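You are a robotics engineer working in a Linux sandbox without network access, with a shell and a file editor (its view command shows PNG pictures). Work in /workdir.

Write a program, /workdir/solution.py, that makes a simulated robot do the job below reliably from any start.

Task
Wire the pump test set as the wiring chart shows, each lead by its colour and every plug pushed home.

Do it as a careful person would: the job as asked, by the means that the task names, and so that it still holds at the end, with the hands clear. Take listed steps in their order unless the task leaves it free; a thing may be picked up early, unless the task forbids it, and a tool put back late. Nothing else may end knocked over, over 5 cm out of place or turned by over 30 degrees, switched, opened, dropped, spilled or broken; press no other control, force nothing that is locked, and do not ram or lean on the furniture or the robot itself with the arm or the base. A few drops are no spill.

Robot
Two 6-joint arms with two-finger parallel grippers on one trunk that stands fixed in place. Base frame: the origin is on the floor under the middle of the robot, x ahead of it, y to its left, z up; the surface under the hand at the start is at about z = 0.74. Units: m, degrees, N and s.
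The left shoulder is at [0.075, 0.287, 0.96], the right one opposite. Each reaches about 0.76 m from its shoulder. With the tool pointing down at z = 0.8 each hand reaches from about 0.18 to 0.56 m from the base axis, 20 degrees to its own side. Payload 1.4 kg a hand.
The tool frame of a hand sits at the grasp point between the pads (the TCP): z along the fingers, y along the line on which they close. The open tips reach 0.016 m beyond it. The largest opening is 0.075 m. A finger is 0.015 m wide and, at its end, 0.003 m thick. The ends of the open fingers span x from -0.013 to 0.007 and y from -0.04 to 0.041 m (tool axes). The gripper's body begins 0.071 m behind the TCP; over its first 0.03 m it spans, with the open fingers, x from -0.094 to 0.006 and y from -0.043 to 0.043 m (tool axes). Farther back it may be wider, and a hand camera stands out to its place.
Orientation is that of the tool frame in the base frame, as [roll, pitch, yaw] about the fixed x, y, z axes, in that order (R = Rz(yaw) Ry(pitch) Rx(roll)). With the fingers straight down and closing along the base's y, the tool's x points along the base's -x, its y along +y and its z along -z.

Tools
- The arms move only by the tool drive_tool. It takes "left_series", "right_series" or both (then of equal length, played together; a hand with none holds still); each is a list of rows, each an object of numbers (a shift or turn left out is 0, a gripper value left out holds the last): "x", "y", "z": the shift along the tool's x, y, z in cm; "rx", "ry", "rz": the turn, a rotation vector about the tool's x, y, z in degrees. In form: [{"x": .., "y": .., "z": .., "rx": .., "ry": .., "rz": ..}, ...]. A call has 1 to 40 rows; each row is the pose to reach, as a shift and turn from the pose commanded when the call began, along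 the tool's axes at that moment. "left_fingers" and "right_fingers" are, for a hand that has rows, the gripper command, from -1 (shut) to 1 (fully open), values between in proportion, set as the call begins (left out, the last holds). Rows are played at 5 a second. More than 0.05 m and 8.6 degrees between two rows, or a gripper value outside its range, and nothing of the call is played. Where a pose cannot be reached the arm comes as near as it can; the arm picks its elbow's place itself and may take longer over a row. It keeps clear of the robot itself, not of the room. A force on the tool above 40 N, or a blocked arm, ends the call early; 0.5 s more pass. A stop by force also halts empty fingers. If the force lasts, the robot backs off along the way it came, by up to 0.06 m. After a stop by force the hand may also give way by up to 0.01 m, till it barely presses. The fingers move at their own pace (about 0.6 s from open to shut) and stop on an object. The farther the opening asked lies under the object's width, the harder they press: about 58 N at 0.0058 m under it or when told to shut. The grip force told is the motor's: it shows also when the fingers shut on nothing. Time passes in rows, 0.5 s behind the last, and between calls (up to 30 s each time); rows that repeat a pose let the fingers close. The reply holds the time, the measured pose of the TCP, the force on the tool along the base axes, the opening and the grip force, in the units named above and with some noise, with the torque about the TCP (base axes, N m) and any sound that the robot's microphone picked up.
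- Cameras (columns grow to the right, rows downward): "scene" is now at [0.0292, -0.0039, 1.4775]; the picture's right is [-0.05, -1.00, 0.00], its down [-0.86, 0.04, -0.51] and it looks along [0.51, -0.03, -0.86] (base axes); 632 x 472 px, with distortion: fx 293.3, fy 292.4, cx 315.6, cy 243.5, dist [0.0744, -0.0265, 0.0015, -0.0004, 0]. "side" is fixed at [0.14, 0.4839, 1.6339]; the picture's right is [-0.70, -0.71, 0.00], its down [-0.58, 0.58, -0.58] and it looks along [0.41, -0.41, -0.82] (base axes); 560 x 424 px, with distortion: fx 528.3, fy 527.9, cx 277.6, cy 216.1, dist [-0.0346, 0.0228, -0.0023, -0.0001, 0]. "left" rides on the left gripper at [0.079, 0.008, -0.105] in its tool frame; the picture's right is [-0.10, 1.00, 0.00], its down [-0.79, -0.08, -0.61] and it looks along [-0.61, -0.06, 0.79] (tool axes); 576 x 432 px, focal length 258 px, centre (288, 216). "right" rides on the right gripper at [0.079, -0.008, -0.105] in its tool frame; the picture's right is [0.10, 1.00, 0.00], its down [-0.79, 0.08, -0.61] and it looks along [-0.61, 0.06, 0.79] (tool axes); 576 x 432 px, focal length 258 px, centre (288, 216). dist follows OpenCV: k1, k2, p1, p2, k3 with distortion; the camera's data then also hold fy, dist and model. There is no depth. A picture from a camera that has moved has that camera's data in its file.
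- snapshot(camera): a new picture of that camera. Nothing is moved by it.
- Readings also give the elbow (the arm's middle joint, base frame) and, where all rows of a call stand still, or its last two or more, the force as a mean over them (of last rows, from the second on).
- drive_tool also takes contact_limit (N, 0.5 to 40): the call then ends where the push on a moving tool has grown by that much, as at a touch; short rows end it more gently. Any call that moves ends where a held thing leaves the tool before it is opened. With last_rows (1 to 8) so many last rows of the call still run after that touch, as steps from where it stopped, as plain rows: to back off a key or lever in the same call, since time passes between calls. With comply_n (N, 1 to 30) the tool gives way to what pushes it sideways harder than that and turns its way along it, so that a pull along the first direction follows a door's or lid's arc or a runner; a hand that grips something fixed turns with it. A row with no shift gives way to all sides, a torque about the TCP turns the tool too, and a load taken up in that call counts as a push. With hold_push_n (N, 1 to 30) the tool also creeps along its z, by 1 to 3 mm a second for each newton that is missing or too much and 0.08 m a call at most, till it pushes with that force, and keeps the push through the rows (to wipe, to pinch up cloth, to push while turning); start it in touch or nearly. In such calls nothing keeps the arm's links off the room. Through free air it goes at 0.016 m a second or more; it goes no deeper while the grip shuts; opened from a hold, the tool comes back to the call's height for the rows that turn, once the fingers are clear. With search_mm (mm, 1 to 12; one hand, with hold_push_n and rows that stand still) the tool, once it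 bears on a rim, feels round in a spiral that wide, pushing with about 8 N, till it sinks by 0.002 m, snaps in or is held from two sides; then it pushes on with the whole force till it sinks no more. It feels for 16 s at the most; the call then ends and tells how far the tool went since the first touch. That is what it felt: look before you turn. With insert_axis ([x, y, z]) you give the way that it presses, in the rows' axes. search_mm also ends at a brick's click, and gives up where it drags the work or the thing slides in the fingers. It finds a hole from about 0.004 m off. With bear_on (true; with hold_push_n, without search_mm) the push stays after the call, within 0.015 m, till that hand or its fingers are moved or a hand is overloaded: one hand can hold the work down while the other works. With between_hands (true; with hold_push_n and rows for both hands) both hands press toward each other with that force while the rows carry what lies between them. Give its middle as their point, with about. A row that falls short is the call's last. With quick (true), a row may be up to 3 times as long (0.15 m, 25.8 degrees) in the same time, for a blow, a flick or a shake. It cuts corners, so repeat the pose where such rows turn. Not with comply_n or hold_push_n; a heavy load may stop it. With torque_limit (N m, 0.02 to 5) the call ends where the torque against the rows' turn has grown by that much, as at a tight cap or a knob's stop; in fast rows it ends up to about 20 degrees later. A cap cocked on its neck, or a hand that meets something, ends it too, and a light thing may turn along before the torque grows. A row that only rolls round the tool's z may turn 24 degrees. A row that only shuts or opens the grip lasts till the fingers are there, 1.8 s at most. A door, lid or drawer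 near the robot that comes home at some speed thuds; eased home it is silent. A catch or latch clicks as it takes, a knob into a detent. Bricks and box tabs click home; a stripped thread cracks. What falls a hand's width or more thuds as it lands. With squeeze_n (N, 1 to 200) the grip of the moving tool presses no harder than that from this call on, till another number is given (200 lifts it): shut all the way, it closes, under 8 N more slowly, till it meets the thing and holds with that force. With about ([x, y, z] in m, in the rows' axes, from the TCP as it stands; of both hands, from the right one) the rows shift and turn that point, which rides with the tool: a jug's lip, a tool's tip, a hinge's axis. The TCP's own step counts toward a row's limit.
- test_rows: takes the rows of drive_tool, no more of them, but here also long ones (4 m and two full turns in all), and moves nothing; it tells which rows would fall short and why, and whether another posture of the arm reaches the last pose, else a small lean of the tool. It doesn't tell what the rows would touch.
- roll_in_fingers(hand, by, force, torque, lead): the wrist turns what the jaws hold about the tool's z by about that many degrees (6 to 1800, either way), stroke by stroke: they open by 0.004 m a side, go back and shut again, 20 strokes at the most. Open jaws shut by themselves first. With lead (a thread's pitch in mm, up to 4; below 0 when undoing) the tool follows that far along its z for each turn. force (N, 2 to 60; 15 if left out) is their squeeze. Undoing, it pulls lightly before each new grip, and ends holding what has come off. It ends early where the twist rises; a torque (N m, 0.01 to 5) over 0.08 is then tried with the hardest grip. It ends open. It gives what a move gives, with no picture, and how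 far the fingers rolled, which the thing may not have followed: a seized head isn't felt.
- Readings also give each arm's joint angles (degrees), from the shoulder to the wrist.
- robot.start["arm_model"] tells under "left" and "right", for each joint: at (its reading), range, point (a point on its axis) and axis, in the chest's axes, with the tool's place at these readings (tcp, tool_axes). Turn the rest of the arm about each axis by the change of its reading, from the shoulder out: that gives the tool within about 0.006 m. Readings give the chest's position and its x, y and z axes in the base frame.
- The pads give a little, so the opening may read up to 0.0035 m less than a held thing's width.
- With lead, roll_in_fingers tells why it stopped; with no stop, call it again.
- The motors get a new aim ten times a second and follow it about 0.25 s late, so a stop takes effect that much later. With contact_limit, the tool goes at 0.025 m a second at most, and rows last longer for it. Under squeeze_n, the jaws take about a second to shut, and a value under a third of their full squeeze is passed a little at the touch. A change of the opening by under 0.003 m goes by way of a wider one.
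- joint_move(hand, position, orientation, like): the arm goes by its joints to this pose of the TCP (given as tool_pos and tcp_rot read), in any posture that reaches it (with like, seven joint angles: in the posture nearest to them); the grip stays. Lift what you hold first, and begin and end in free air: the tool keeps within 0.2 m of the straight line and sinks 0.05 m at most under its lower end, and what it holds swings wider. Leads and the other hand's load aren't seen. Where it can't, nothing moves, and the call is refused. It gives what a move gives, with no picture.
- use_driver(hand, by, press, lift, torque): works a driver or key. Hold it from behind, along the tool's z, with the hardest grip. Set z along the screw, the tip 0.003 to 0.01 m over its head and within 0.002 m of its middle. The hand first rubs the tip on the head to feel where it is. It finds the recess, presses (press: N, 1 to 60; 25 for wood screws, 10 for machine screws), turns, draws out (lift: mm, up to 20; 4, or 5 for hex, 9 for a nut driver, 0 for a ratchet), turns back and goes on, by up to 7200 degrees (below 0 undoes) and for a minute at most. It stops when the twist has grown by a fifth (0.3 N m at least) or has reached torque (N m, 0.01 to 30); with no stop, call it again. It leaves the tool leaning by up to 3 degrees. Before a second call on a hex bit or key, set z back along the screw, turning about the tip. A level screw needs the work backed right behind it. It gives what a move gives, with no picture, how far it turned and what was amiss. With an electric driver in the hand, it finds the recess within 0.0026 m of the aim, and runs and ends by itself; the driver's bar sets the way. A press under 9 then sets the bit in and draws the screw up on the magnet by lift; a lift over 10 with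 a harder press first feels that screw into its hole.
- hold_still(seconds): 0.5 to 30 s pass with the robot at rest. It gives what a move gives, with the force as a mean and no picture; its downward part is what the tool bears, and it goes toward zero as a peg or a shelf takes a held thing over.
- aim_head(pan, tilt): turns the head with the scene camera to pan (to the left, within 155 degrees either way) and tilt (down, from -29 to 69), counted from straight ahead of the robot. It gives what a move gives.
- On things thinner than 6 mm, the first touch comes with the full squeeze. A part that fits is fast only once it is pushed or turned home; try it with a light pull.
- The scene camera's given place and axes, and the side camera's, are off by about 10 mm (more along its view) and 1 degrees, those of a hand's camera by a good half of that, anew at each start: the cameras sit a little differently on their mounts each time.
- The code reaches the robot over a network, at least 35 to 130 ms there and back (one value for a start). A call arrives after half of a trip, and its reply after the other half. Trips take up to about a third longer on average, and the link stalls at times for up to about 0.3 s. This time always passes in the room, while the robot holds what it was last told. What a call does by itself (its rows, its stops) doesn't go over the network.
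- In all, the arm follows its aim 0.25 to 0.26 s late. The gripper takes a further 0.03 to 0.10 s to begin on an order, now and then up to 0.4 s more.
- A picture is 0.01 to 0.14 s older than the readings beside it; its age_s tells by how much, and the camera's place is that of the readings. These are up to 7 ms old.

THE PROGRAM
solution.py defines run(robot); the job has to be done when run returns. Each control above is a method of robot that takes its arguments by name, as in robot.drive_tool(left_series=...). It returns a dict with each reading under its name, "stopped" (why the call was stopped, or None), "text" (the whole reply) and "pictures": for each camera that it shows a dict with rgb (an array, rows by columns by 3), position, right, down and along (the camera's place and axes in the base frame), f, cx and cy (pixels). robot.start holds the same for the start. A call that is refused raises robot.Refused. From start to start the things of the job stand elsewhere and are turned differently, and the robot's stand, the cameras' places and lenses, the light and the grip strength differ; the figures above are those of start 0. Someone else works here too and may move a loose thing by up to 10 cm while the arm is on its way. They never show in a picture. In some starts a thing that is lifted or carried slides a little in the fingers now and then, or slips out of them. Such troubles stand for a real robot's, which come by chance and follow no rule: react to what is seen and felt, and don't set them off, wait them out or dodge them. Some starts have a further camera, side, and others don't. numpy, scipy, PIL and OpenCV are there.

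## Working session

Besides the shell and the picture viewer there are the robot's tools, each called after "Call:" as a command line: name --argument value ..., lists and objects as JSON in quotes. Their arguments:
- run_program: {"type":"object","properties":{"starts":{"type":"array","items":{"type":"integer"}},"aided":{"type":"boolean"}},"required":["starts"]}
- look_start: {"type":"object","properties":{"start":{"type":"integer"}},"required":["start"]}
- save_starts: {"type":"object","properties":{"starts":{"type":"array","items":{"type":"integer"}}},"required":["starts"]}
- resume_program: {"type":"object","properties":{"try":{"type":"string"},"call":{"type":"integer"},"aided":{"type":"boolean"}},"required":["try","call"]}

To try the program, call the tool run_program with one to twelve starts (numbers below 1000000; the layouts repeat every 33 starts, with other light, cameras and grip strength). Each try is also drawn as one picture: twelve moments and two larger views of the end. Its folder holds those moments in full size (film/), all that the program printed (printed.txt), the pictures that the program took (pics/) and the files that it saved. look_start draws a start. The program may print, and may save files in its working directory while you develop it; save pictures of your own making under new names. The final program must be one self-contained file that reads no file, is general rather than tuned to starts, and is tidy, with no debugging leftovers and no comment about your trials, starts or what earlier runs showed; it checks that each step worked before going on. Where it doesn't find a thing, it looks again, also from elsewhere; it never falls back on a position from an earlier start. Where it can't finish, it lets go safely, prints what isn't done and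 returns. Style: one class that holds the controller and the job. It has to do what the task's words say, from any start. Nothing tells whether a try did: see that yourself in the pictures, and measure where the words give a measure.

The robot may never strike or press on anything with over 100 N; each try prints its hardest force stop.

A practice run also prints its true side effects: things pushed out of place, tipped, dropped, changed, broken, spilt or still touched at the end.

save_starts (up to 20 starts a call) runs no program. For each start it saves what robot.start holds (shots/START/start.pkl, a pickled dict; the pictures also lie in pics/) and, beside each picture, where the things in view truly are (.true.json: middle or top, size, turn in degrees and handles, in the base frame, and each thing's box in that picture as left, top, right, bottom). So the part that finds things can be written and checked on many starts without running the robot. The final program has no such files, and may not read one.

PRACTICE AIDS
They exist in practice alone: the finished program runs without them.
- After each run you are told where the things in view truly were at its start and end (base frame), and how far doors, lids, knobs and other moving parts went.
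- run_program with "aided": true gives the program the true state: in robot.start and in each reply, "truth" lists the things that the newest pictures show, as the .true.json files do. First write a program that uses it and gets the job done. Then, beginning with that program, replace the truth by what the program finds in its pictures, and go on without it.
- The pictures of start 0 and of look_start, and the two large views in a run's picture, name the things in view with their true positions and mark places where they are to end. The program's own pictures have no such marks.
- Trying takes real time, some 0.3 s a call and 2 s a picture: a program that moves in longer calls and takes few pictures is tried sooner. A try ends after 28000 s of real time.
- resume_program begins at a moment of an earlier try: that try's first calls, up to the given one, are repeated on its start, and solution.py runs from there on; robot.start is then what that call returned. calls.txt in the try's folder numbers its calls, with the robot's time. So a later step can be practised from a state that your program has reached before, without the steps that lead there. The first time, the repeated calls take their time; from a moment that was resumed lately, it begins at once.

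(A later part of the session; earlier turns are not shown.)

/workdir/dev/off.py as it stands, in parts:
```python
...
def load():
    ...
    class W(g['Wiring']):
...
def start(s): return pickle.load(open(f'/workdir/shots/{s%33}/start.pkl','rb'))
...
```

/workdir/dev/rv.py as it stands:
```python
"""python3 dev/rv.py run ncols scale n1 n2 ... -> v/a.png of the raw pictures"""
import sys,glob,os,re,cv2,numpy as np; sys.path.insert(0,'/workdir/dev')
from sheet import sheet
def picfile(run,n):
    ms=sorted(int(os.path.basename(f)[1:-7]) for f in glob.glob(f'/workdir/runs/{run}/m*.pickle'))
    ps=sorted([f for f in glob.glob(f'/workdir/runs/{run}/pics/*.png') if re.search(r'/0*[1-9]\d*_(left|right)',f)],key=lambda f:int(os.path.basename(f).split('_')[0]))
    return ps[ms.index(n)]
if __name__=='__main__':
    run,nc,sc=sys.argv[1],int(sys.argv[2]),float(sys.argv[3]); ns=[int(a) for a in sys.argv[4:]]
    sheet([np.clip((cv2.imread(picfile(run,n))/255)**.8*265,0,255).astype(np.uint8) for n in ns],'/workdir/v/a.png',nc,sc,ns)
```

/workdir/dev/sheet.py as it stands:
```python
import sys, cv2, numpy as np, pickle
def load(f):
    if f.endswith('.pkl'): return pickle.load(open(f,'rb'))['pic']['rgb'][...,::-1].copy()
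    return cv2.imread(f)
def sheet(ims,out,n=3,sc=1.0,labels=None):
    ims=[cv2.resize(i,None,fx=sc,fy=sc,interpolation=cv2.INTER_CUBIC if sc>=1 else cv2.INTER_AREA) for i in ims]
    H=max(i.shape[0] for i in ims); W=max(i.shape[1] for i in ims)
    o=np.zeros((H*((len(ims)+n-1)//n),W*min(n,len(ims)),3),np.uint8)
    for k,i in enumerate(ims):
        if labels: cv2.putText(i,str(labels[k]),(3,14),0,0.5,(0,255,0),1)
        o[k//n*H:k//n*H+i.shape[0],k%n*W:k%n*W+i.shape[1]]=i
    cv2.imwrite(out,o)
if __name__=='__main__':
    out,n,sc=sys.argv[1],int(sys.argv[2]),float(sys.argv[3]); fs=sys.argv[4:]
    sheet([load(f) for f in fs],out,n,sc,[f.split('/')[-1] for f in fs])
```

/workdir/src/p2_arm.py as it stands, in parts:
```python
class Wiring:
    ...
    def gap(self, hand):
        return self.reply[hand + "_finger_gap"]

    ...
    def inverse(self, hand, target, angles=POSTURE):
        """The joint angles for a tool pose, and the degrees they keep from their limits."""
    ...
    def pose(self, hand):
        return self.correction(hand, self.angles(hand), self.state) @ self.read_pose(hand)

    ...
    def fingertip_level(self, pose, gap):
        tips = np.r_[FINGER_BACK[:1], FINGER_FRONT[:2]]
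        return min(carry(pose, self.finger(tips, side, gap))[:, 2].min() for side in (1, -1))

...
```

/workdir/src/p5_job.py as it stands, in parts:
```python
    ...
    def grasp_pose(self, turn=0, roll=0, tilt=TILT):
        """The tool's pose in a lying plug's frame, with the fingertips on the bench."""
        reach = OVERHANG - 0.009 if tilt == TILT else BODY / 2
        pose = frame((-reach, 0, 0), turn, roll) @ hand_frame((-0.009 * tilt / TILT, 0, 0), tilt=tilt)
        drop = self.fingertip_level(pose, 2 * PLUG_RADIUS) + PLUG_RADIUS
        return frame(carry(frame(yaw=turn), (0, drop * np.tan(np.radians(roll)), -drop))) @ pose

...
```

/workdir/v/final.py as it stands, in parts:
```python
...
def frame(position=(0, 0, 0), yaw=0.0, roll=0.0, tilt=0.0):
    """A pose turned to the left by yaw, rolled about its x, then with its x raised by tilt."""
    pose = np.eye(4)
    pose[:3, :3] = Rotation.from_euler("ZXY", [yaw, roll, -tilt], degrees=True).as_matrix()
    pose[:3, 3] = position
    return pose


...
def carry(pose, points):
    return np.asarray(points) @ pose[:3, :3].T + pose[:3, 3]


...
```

View /workdir/v/a.png

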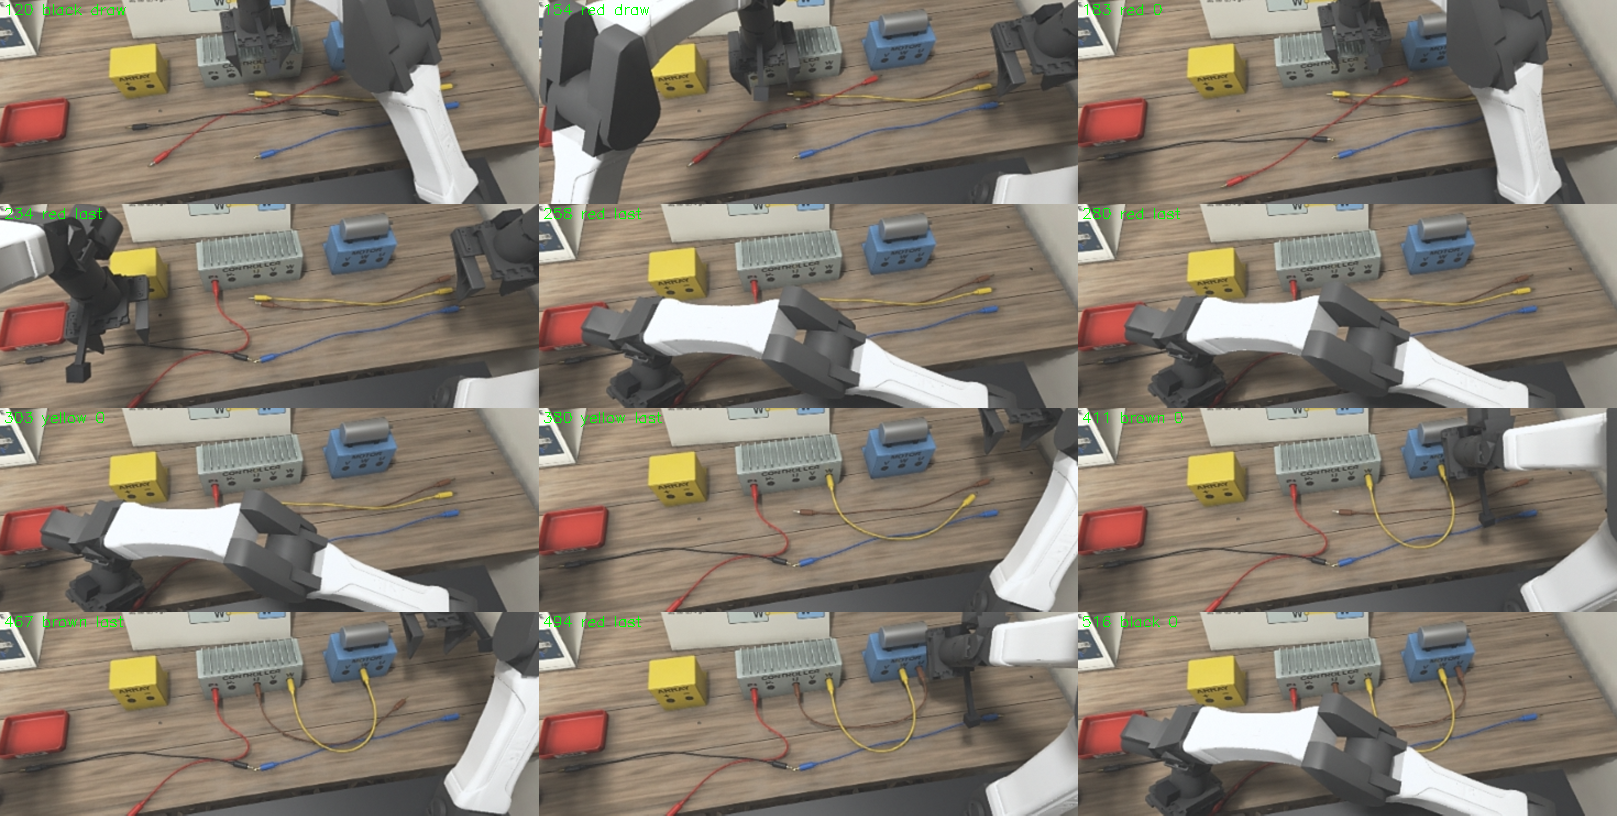

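```bash
cd /workdir && cat > dev/r1.py <<'E'
from off import *
g=load(); globals().update(g); w=W(start(3))
print(np.degrees(w.arms['left'].limits))
hs=np.arange(-180,180,15)
print('            '+''.join(f'{h:5d}' for h in hs))
for tilt in (37,10):
  for x,y in ((0.22,0.25),(0.29,0.2),(0.32,0.16),(0.42,0.2),(0.28,0.47),(0.35,0.47),(0.42,0.5),(0.3,0.0),(0.42,0),(0.35,-0.22)):
    G=w.grasp_pose(0,0,tilt)
    print(tilt,f'{x:.2f} {y:5.2f}',''.join(f"{max(-9,w.inverse('left',frame((x,y,0.7463),h)@G)[1]):5.0f}" for h in hs))
E
cd dev && python3 r1.py
```

```text
[[-148.  -88.    2.  -88.    2. -118.]
 [ 173.  118.  175.   88.  178.  118.]]
             -180 -165 -150 -135 -120 -105  -90  -75  -60  -45  -30  -15    0   15   30   45   60   75   90  105  120  135  150  165
37 0.22  0.25    -9   -9   -9   -9   -9   -5    9    9    1   -8   -9   -9   -9   -5    3   12    4   -9   -9   -9   -9   -9   -9   -9
37 0.29  0.20    -9   -9   -9   -9   -4   12   29   20   12    5    2    2    6   13   21   27   10   -5   -9   -9   -9   -9   -9   -9
37 0.32  0.16    -9   -9   -9   -9    4   22   36   26   19   14   12   13   18   24   33   26    8   -7   -9   -9   -9   -9   -9   -9
37 0.42  0.20    -9   -9   -9   -9   -5   11   29   48   43   36   32   31   32   37   44   47   28   10   -6   -9   -9   -9   -9   -9
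37 0.28  0.47    -9   -9   -9   -9   -9   -9   -9   -9   -3   13   31   26   18   12    8    8   12   18   26   32   14   -2   -9   -9
37 0.35  0.47    -9   -9   -9   -9   -9   -9   -9   -7    8   26   44   35   28   23   22   23   27   34   44   27    9   -7   -9   -9
37 0.42  0.50    -9   -9   -9   -9   -9   -9   -9   -3   13   31   51   53   46   41   40   42   46   54   48   29   11   -5   -9   -9
37 0.30  0.00    -9   -9    1   18   37   51   43   37   34   33   36   42   50   40   21    4   -9   -9   -9   -9   -9   -9   -9   -9
37 0.42  0.00    -9   -9   -8    8   26   45   57   64   58   55   56   59   61   55   39   20    3   -9   -9   -9   -9   -9   -9   -9
37 0.35 -0.22    -9   -9   -9   -9   24   51   57   60   61   60   57   50   -9   -9   -9   -9   -9   -9   -9   -9   -9   -9   -9   -9
10 0.22  0.25    -9   -9   -9   -1   14   16   15   14   13   13   12   12   12   13   13   14   15   16    9   -6   -9   -9   -9   -9
10 0.29  0.20    -9   -9   -9    6   21   35   34   33   32   32   31   31   32   32   33   34   34   19    4   -9   -9   -9   -9   -9
10 0.32  0.16    -9   -9   -5   10   26   41   45   44   43   42   42   42   43   43   44   44   29   14   -1   -9   -9   -9   -9   -9
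10 0.42  0.20    -9   -9   -9   -2   13   28   43   58   62   64   64   64   64   64   62   57   42   27   12   -3   -9   -9   -9   -9
10 0.28  0.47    -9   -9   -9   -9   -9   -9   -9    4   20   35   41   40   39   38   38   38   38   39   40   40   35   20    5   -9
10 0.35  0.47    -9   -9   -9   -9   -9   -9   -3   12   27   42   55   54   54   53   53   53   54   54   55   43   28   13   -2   -9
10 0.42  0.50    -9   -9   -9   -9   -9   -9   -2   13   29   44   54   56   58   59   60   59   58   56   53   42   27   11   -4   -9
10 0.30  0.00    -9    4   19   34   49   59   61   63   64   64   63   61   59   52   36   21    6   -9   -9   -9   -9   -9   -9   -9
10 0.42  0.00    -9   -8    7   22   38   42   45   48   49   50   50   49   47   44   41   33   18    3   -9   -9   -9   -9   -9   -9
10 0.35 -0.22    -9   -9   -9   -9   -9   -9   -9   -9   -9   -9   -9   -9   -9   -9   -9   -9   -9   -9   -9   -9   -9   -9   -9   -9
```

```bash
cd /workdir && show(){ echo "== $1 $2"; awk -v a=$2 -v b=$3 '$1>=a && $1<=b' runs/$1/log.txt | grep -v " pan \|depth" | sed 's/  */ /g' | cut -c1-125; }; show 024_start3 615 654; show 024_start6 212 310; show 024_start6 369 415; python3 dev/rv.py 024_start6 4 0.7 $(awk '$1>=212 && $1<=310 && $3=="landed"{print $1}' runs/024_start6/log.txt) 
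```

```text
== 024_start3 615
615 t970 JOB ('black', 0) [276.8 2.0 744.6 y-110.0 p-0.0] CONT P- left direct turn=0 tilt=37 lean=0 roll=0 cost=0
619 t979 see 619 [269.0 -20.5 742.6 y-109.8 p-0.7] in tool [ -4.7 -0.2 103.8] 0.58 0.91
621 t983 see 621 [269.6 -17.9 748.5 y-109.2 p0.0] in tool [-2.2 1.6 35.9] 0.66 0.95
627 t988 see 627 [272.7 -13.9 749.0 y-108.3 p-1.5] in tool [-15.9 2.1 25.2] 0.67 0.91
627 t988 landed [ 4.4 -1.2] shift [-0.2 -0.2] tips 0.744 [-0.5, 1.0, 5.8]
634 t994 see 634 [273.5 -10.2 749.5 y-109.2 p-1.5] in tool [-16. -2.4 28.3] 0.73 0.90
634 t994 landed [10.2 2.2] shift [-0.4 -1.6] tips 0.7467 [-2.7, 4.4, 8.3]
644 t1003 see 644 [273.9 -6.4 750.1 y-108.7 p-1.9] in tool [-22.8 1.3 28.4] 0.71 0.95
644 t1003 landed [-8.5 0.1] shift [ 0.1 -0.2] tips 0.7436 [-1.7, 1.2, 5.9]
652 t1010 see 652 [271.7 -10.4 749.0 y-108.8 p-2.2] in tool [-16.7 -1.2 29.1] 0.73 0.95
652 t1010 landed [7.7 1.6] shift [-0.3 -1. ] tips 0.7467 [-1.8, 1.9, 7.1]
653 t1011 >> Setback: the fingers did not come down beside the black plug.
654 t1012 done 7
== 024_start6 212
212 t413 JOB ('brown', 0) [427.1 13.5 743.4 y86.8 p0.0] CONT U right direct turn=0 tilt=37 lean=-8 roll=0 cost=3
216 t424 see 216 [423.4 12.7 750.5 y75.7 p1.2] in tool [11.1 10.1 80.6] 0.68 0.96
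218 t427 see 218 [423.0 12.9 749.9 y76.1 p-1.9] in tool [-0.8 4.7 41.9] 0.55 0.94
223 t432 see 223 [426.9 12.1 749.6 y76.1 p-0.6] in tool [-21.1 -2.4 28.2] 0.49 0.87
223 t432 landed [-8.8 2.8] shift [0.4 0.9] tips 0.7419 [-0.7, -0.6, 4.7]
231 t439 see 231 [430.2 13.9 752.4 y75.7 p6.4] in tool [-13.7 -1.3 23.2] 0.51 0.70
231 t439 landed [8.8 1.6] shift [-1.6 1.4] tips 0.7452 [-5.4, -4.0, 7.1]
241 t447 see 241 [432.7 10.2 752.1 y73.6 p4.0] in tool [-21.3 -2.3 25.4] 0.48 0.54
241 t447 landed [-10.7 0.9] shift [-0.1 1.8] tips 0.7417 [-4.8, -3.1, 6.2]
250 t455 see 250 [436.6 13.8 753.2 y74.2 p6.6] in tool [-12.1 -1.9 22. ] 0.49 0.64
250 t455 landed [10.2 2.3] shift [-2.5 1.8] tips 0.7456 [-0.2, -0.5, 4.6]
251 t456 >> Setback: the fingers did not come down beside the brown plug.
252 t457 done 0
261 t478 survey 9 brown[403 -469 y-88]1.62 brown[443 10 y69]1.34
262 t478 JOB ('blue', 0) [420.5 -126.3 747.1 y70.0 p0.0] CONT V right direct turn=0 tilt=37 lean=0 roll=0 cost=0
265 t487 see 265 [424.7 -124.7 744.6 y61.6 p1.2] in tool [12.9 -2.8 90. ] 0.72 0.99
267 t491 see 267 [425.1 -120.8 744.4 y62.2 p1.0] in tool [-5.5 3.7 44.7] 0.72 0.98
271 t494 see 271 [424.7 -122.0 744.9 y62.4 p-1.4] in tool [-16.8 0.4 28.9] 0.64 0.95
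271 t494 landed [7.4 0.7] shift [-1. 0.2] tips 0.7425 [0.5, -1.5, 4.9]
281 t502 see 281 [424.0 -126.0 745.7 y62.5 p-1.7] in tool [-23.2 -0. 28.5] 0.66 0.87
281 t502 landed [-9. 0.1] shift [0.3 0.4] tips 0.7393 [-3.5, -1.6, 7.8]
286 t507 see 286 [423.9 -123.7 745.4 y62.4 p-2.1] in tool [-12.7 2.8 26. ] 0.63 0.96
286 t507 landed [12.2 -1.6] shift [-1.8 1.3] tips 0.7432 [-3.1, -2.0, 4.9]
295 t514 see 295 [424.1 -126.3 745.8 y62.0 p-0.9] in tool [-24.9 0.5 29.6] 0.65 0.88
295 t514 landed [-10.8 -0.4] shift [0.1 1.3] tips 0.7392 [-0.9, 0.2, 5.8]
296 t516 >> Setback: the fingers did not come down beside the blue plug.
297 t517 done 0
298 t517 JOB ('black', 0) [354.6 34.7 742.6 y-86.7 p-0.0] CONT P- left direct turn=0 tilt=37 lean=0 roll=0 cost=0
302 t525 see 302 [354.8 26.5 744.4 y-86.6 p2.7] in tool [ 7.4 1.7 92.5] 0.60 0.83
304 t530 see 304 [354.7 30.1 746.6 y-87.2 p-1.8] in tool [-3.5 -1.5 36.7] 0.59 0.85
310 t535 see 310 [355.9 32.7 747.0 y-86.7 p-1.4] in tool [-20.9 1.4 26.5] 0.66 0.87
310 t535 landed [-5.2 -2.3] shift [0.9 0.8] tips 0.7413 [-2.9, 1.7, 5.8]
== 024_start6 369
369 t621 JOB ('brown', 0) [442.9 10.4 743.6 y69.5 p0.0] CONT U right direct turn=0 tilt=37 lean=-8 roll=0 cost=3
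372 t627 see 372 [437.3 14.8 748.3 y73.7 p1.3] in tool [ 6.4 15.9 85. ] 0.61 0.99
374 t631 see 374 [437.1 20.1 747.6 y74.5 p2.5] in tool [-8. 5.6 44.3] 0.61 0.90
379 t636 see 379 [438.8 18.4 750.8 y73.8 p6.8] in tool [-16.2 0.6 26.6] 0.41 0.58
379 t636 landed [8.8 0.4] shift [-2.4 1.3] tips 0.7452 [-3.9, -3.5, 6.5]
389 t644 see 389 [438.1 8.7 751.4 y73.8 p2.5] in tool [-20.6 -2.3 24.5] 0.50 0.89
389 t644 landed [-11.1 2.5] shift [0.6 0.2] tips 0.7411 [-1.8, -1.9, 5.7]
399 t652 see 399 [446.7 8.7 741.9 y72.4 p-1.5] in tool [ 0.2 -0.6 24.7] 0.24 0.62
399 t652 landed [21.2 2.8] shift [-4.8 4.1] tips 0.7438 [-3.0, -2.1, 7.6]
406 t658 see 406 [446.9 10.1 750.4 y74.3 p1.4] in tool [-29.4 -4.1 32.3] 0.35 0.77
406 t658 landed [-21.8 5.7] shift [ 0.2 -0.4] tips 0.7411 [-2.2, -1.8, 4.6]
407 t660 >> Setback: the fingers did not come down beside the brown plug.
408 t661 done 2
409 t661 JOB ('yellow', 0) [315.8 23.7 745.9 y90.2 p0.0] CONT W right direct turn=0 tilt=37 lean=0 roll=0 cost=0
411 t662 see 411 [314.7 31.9 746.8 y89.5 p2.3] in tool [ 7.8 5.1 90.4] 0.70 1.00
413 t667 see 413 [314.2 33.8 746.8 y88.8 p1.3] in tool [-2.8 -1.7 43.8] 0.65 1.00
```

View /workdir/v/a.png

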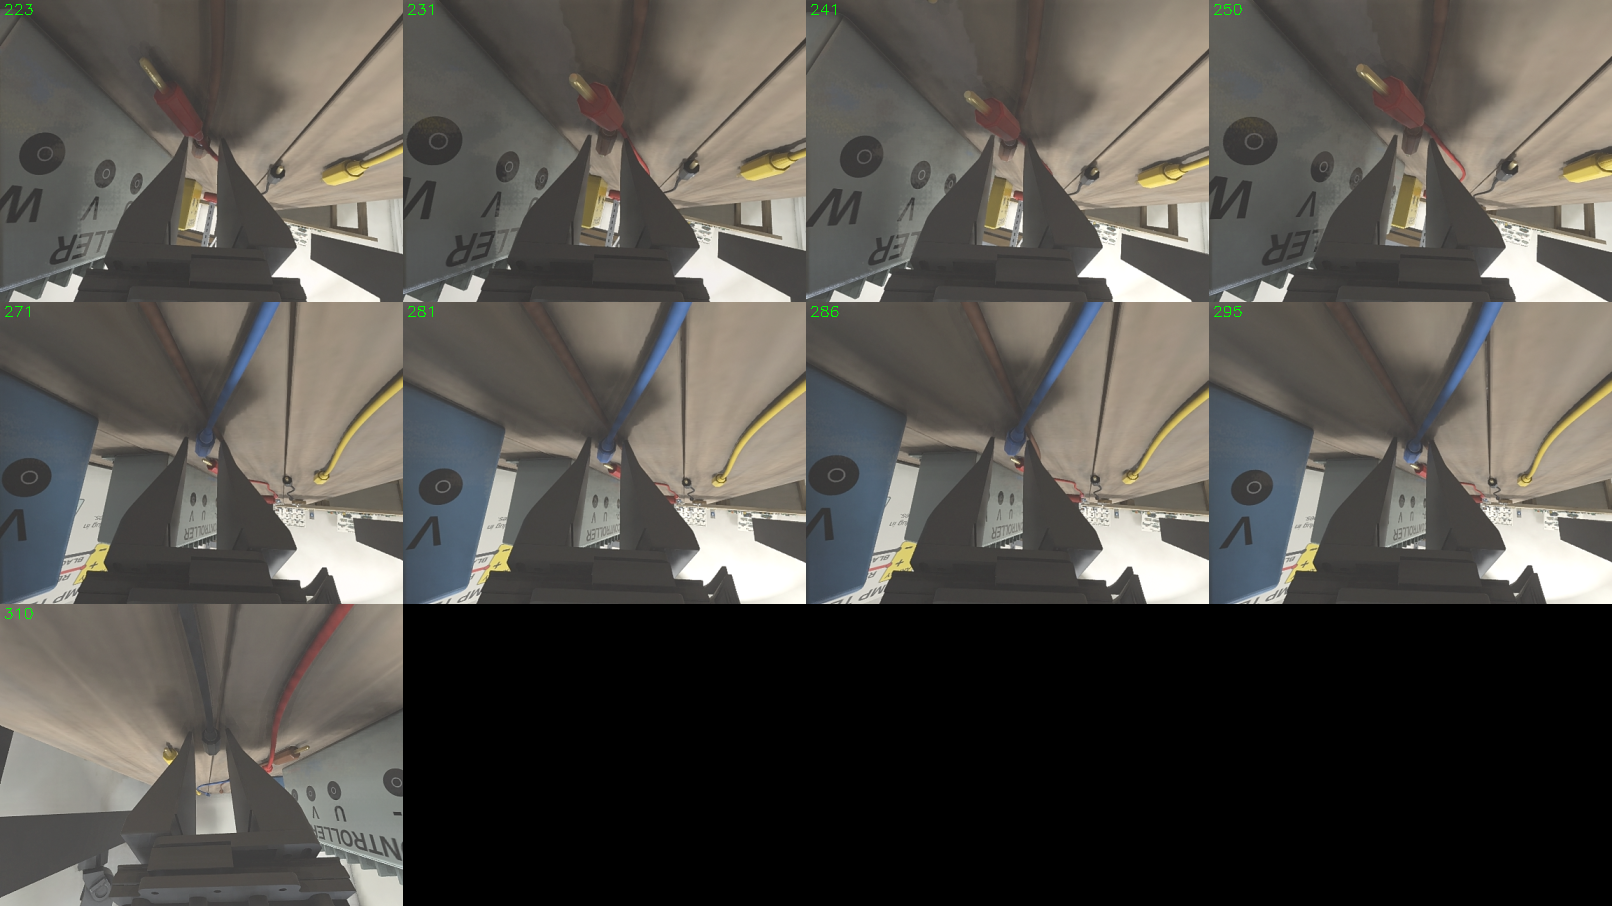

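```bash
cd /workdir && cat > dev/r2.py <<'E'
from off import *
import collections
g=load(); globals().update(g)
H=collections.defaultdict(list); Gs=collections.defaultdict(list)
for f in sorted(glob.glob('/workdir/runs/02[34]_start*/log.txt')):
    run=f.split('/')[-2]; w=W(start(int(run.split('start')[1]))); L=open(f).read().split('\n')
    for i,l in enumerate(L):
        if ' JOB ' in l: hand='left' if ' left ' in l else 'right'; col=l.split("'")[1]; tilt=int(re.search(r'tilt=(\d+)',l)[1]); rev='turn=180' in l; lean=int(re.search(r'lean=(\S+)',l)[1])
        if ' landed ' in l and tilt==37 and not rev:
            j=i-1
            m=re.search(r'see (\d+) \[(\S+) (\S+) (\S+) y(\S+) p(\S+)\]',L[j])
            if not m: continue
            d=pickle.load(open(f'/workdir/runs/{run}/m{int(m[1]):03d}.pickle','rb')); w.reply=d['read']; w.state=d['state']
            tips=w.fingertip_level(w.pose(hand),w.gap(hand))
            z=float(m[4])-22*np.sin(np.radians(float(m[6])))
            H[run,hand].append(f"{col[:3]}{z-tips*1000-6.3:+.1f}")
        if 'depth before' in l and 'depth grip' in ''.join(L[i-3:i]):
            m=re.search(r'before (\S+) .*\[\((\S+), (\S+), (\S+)\)',l)
            if m:
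                x=float(m[2]); face=0.46 if x<0.45 else 0.51
                k=max(j for j in range(i) if ' see ' in L[j]); v=np.array(list(map(float,re.search(r'in tool \[(.*?)\]',L[k])[1].split())))/1000
                p=carry(w.grasp_pose(),v)
                Gs[run,hand].append(f"{col[:3]}{p[2]*1000+1:+.1f}/{(x+0.029-face)*1000-float(m[1]):+.0f}")
for k in sorted(H): print(k[0][1:],k[1],' '.join(H[k])); print('      in hand h/err',' '.join(Gs[k]))
E
cd dev && python3 r2.py
```

```text
23_start0 left bla-2.0 bla-1.2 red-1.1 bla-4.2 bla-1.8 bla-0.0 bla-7.9 bla-2.8 bla-1.3 bla-0.9 red-3.1 red-1.6 red-2.0 red+0.5
      in hand h/err bla-0.6/-0 bla-0.3/-0 bla-1.1/-3 red-1.0/+2 red+0.4/+3
23_start0 right bro-10.6 yel-2.3 yel+0.9 bro-5.2 bro-0.6 bro-0.0 bro-3.2 bro-1.1 yel-2.2 yel-1.4 yel-3.7 yel+1.0 blu-1.0 blu+0.1 blu+0.4
      in hand h/err bro-1.6/+2 bro-0.8/-1 yel-0.8/+1 yel-0.1/+0 blu-0.2/-1 blu-1.0/-1
23_start1 left bla-3.1 bla-1.2 red-2.7 red-2.0 red-0.5 bla-4.3 bla-1.6 bla-1.2 bla-5.4 bla-2.9 bla-0.8 bla-2.0 bla-1.1
      in hand h/err red-0.4/+2 red-1.8/+2 bla+0.8/-2 bla-0.7/-1
23_start1 right blu-2.2 blu-0.2 yel-0.1 bro-3.2 bro-0.8 yel-1.5 yel-1.7 yel-0.7 yel-1.3 yel-0.1 bro-3.0 bro-1.0 bro-9.1 bro-3.1 bro-1.3 bro-3.5 bro-0.7 bro-5.0 bro-0.9 bro-2.3 blu-1.6 blu-0.6 blu-0.4
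      in hand h/err yel-2.2/+3 yel-2.9/+1 bro-0.4/+1 bro-1.6/-1 blu-0.5/-1 blu-2.1/+0
23_start2 left red-1.1 red-0.3 bla-1.0 bla-0.8 bla+0.6 bla+0.4 red+1.5 red-1.1 red+0.2
      in hand h/err bla-0.4/+2 bla-2.0/+1 red-1.1/+2 red-1.3/+1 red-0.7/+3
23_start2 right bro-2.5 blu-0.8 blu+0.6 yel-1.8 bro-0.3 bro+0.4 bro-4.2 bro+0.3 bro-6.2 bro-1.7 bro+1.3 bro-1.8 bro-2.3 bro-1.1 yel-2.2 yel+0.1 yel-0.0 yel-0.2 blu-2.2 blu-0.4 blu-0.9 blu+0.3
      in hand h/err bro-0.0/+1 bro+1.6/-5 bro-1.7/-1 yel-0.4/-1 yel-2.7/+2 blu-1.0/-2 blu-1.5/-1
23_start4 left red-0.1 bla-4.6 bla-0.4 bla+0.0 bla-0.3 bla+0.7 bla+2.8 bla-1.0 bla-0.1 bla+2.1 red-0.8 red+0.5 red+0.3 red+0.9
      in hand h/err bla-1.7/-3 bla-1.0/-9 red-1.1/-1 red-1.4/+0 red-2.1/+0
23_start4 right bro-1.7 blu-1.9 yel-0.5 bro-3.2 bro-1.3 yel-2.1 yel-1.3 yel-3.1 yel-0.1 yel-0.2 bro-4.1 bro-2.3 bro-1.8 bro-4.1 bro-1.2 bro-2.3 bro-0.4 blu-1.6 blu-0.1
      in hand h/err yel+1.0/+5 yel-0.1/+1 yel-1.3/+2 yel-1.5/+3 yel-1.4/+4 yel-1.7/+2 bro-2.5/+2 bro-0.8/-0 blu+1.0/+0 blu-2.1/-3
24_start3 left bla-0.9 bla-0.7 red-0.9 red+0.5 bla-0.9 bla-3.1 bla+0.7 bla-3.4 bla-1.6 bla-3.1 bla+1.0 bla-1.2 bla-0.7 bla-1.8 bla-1.2
      in hand h/err red-1.4/+7 bla-1.8/-0 bla-1.6/+6
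24_start3 right bro-1.0 bro-0.6 blu-0.5 yel-2.9 yel-0.8 yel-0.8 yel-1.1 bro-1.2 bro-2.0 blu-1.1 blu-1.0 red-5.3 red-0.7
      in hand h/err yel-1.5/+6 yel-1.4/+5 yel-1.1/+5 yel-1.4/+7 yel-1.3/+8 yel+0.0/-1 bro-1.1/+4 bro-1.6/+4 bro-0.7/+4 bro-0.4/+5 bro-0.5/+4 bro-0.5/-1 blu-2.0/+2 blu-0.0/-5 red-0.6/+1
24_start5 left red-0.3 red+0.4 bla-2.7 bla+0.3 bla-0.5 bla-0.7 red-0.0 red+0.6 red-3.3 red+0.1 red-0.2 red-0.8 red-0.3 red+0.7 red-0.4 red-0.4
      in hand h/err bla-1.4/+4 bla-1.5/-0 red-0.5/+2
24_start5 right yel-1.1 bro-2.9 blu-0.5 blu-0.0 bro-1.5 bro+0.1 bro-1.9 bro-0.6 yel-1.6 yel-0.9 yel-0.4 yel+0.6 blu-1.5 blu+0.7 blu-2.3 blu-2.5 blu-2.2 blu-1.5 blu-1.6
      in hand h/err bro-1.3/+4 bro-0.9/+1 yel-0.4/-3 yel-1.8/+0 blu-0.9/+1 blu-1.1/+2 blu-1.2/+2 blu-2.2/-0 blu-3.3/+3 blu-3.5/+1
24_start6 left red+0.1 bla-2.1 bla-0.1 bla-0.8 bla-0.5 bla-0.8 red-1.9 red-13.3 red-12.8 red-1.8 red-2.1 red-3.6 red-3.5 red+5.8 red+1.6 red-0.8 red-0.7
      in hand h/err bla-0.8/-2 bla-0.0/+2 red-2.0/+10 red-2.1/+9 red+4.5/+7 red+4.1/+5 red+4.3/+8 red+4.5/+8 red+2.0/-8 red+4.3/-8 red+3.9/-8 red+3.4/-9 red+3.4/-9 red+3.8/-7 red-1.0/-0 red-1.1/+0
24_start6 right bro-2.4 bro+0.4 yel-0.5 yel-0.3 bro+1.5 bro-1.7 bro+2.5 bro-1.4 blu-3.5 blu+0.8 blu-3.4 blu+0.6 bro-3.4 bro+3.1 bro-7.7 bro+2.5 yel+0.3 yel-3.0 yel-0.9 blu-0.3 blu+0.9 bro-3.5 bro-2.2 bro+0.1 bro+0.5 bro+0.4 bro+0.9 bro-0.7
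      in hand h/err yel-0.5/-0 yel-1.0/+9 yel-0.9/+12 yel+2.3/+6 blu-1.9/+1 blu-0.1/-2 blu+0.0/-5 bro-2.0/+5 bro-0.1/-3
24_start7 left bla-2.3 bla-2.4 bla+0.1 bla-0.8 bla-1.2 red-0.5 red-0.9
      in hand h/err bla+0.6/-2 bla-0.9/-2 bla-4.5/-2 bla-4.3/-2 bla-4.2/-1 bla-2.8/-2 bla-4.7/-3 bla-0.5/-0 red-0.5/+1 red-0.0/+3
24_start7 right blu+0.0 yel+1.1 bro-3.3 bro-1.1 bro-3.3 yel-0.3 yel+0.4 yel+1.1 yel+0.9 blu-2.3 blu+0.2 yel-1.2 yel+0.0 yel-0.9 yel+0.6
      in hand h/err bro-1.2/+1 bro-1.7/-1 blu-1.2/+0 blu-2.1/+0 yel-1.9/+3 yel-1.9/+0
```

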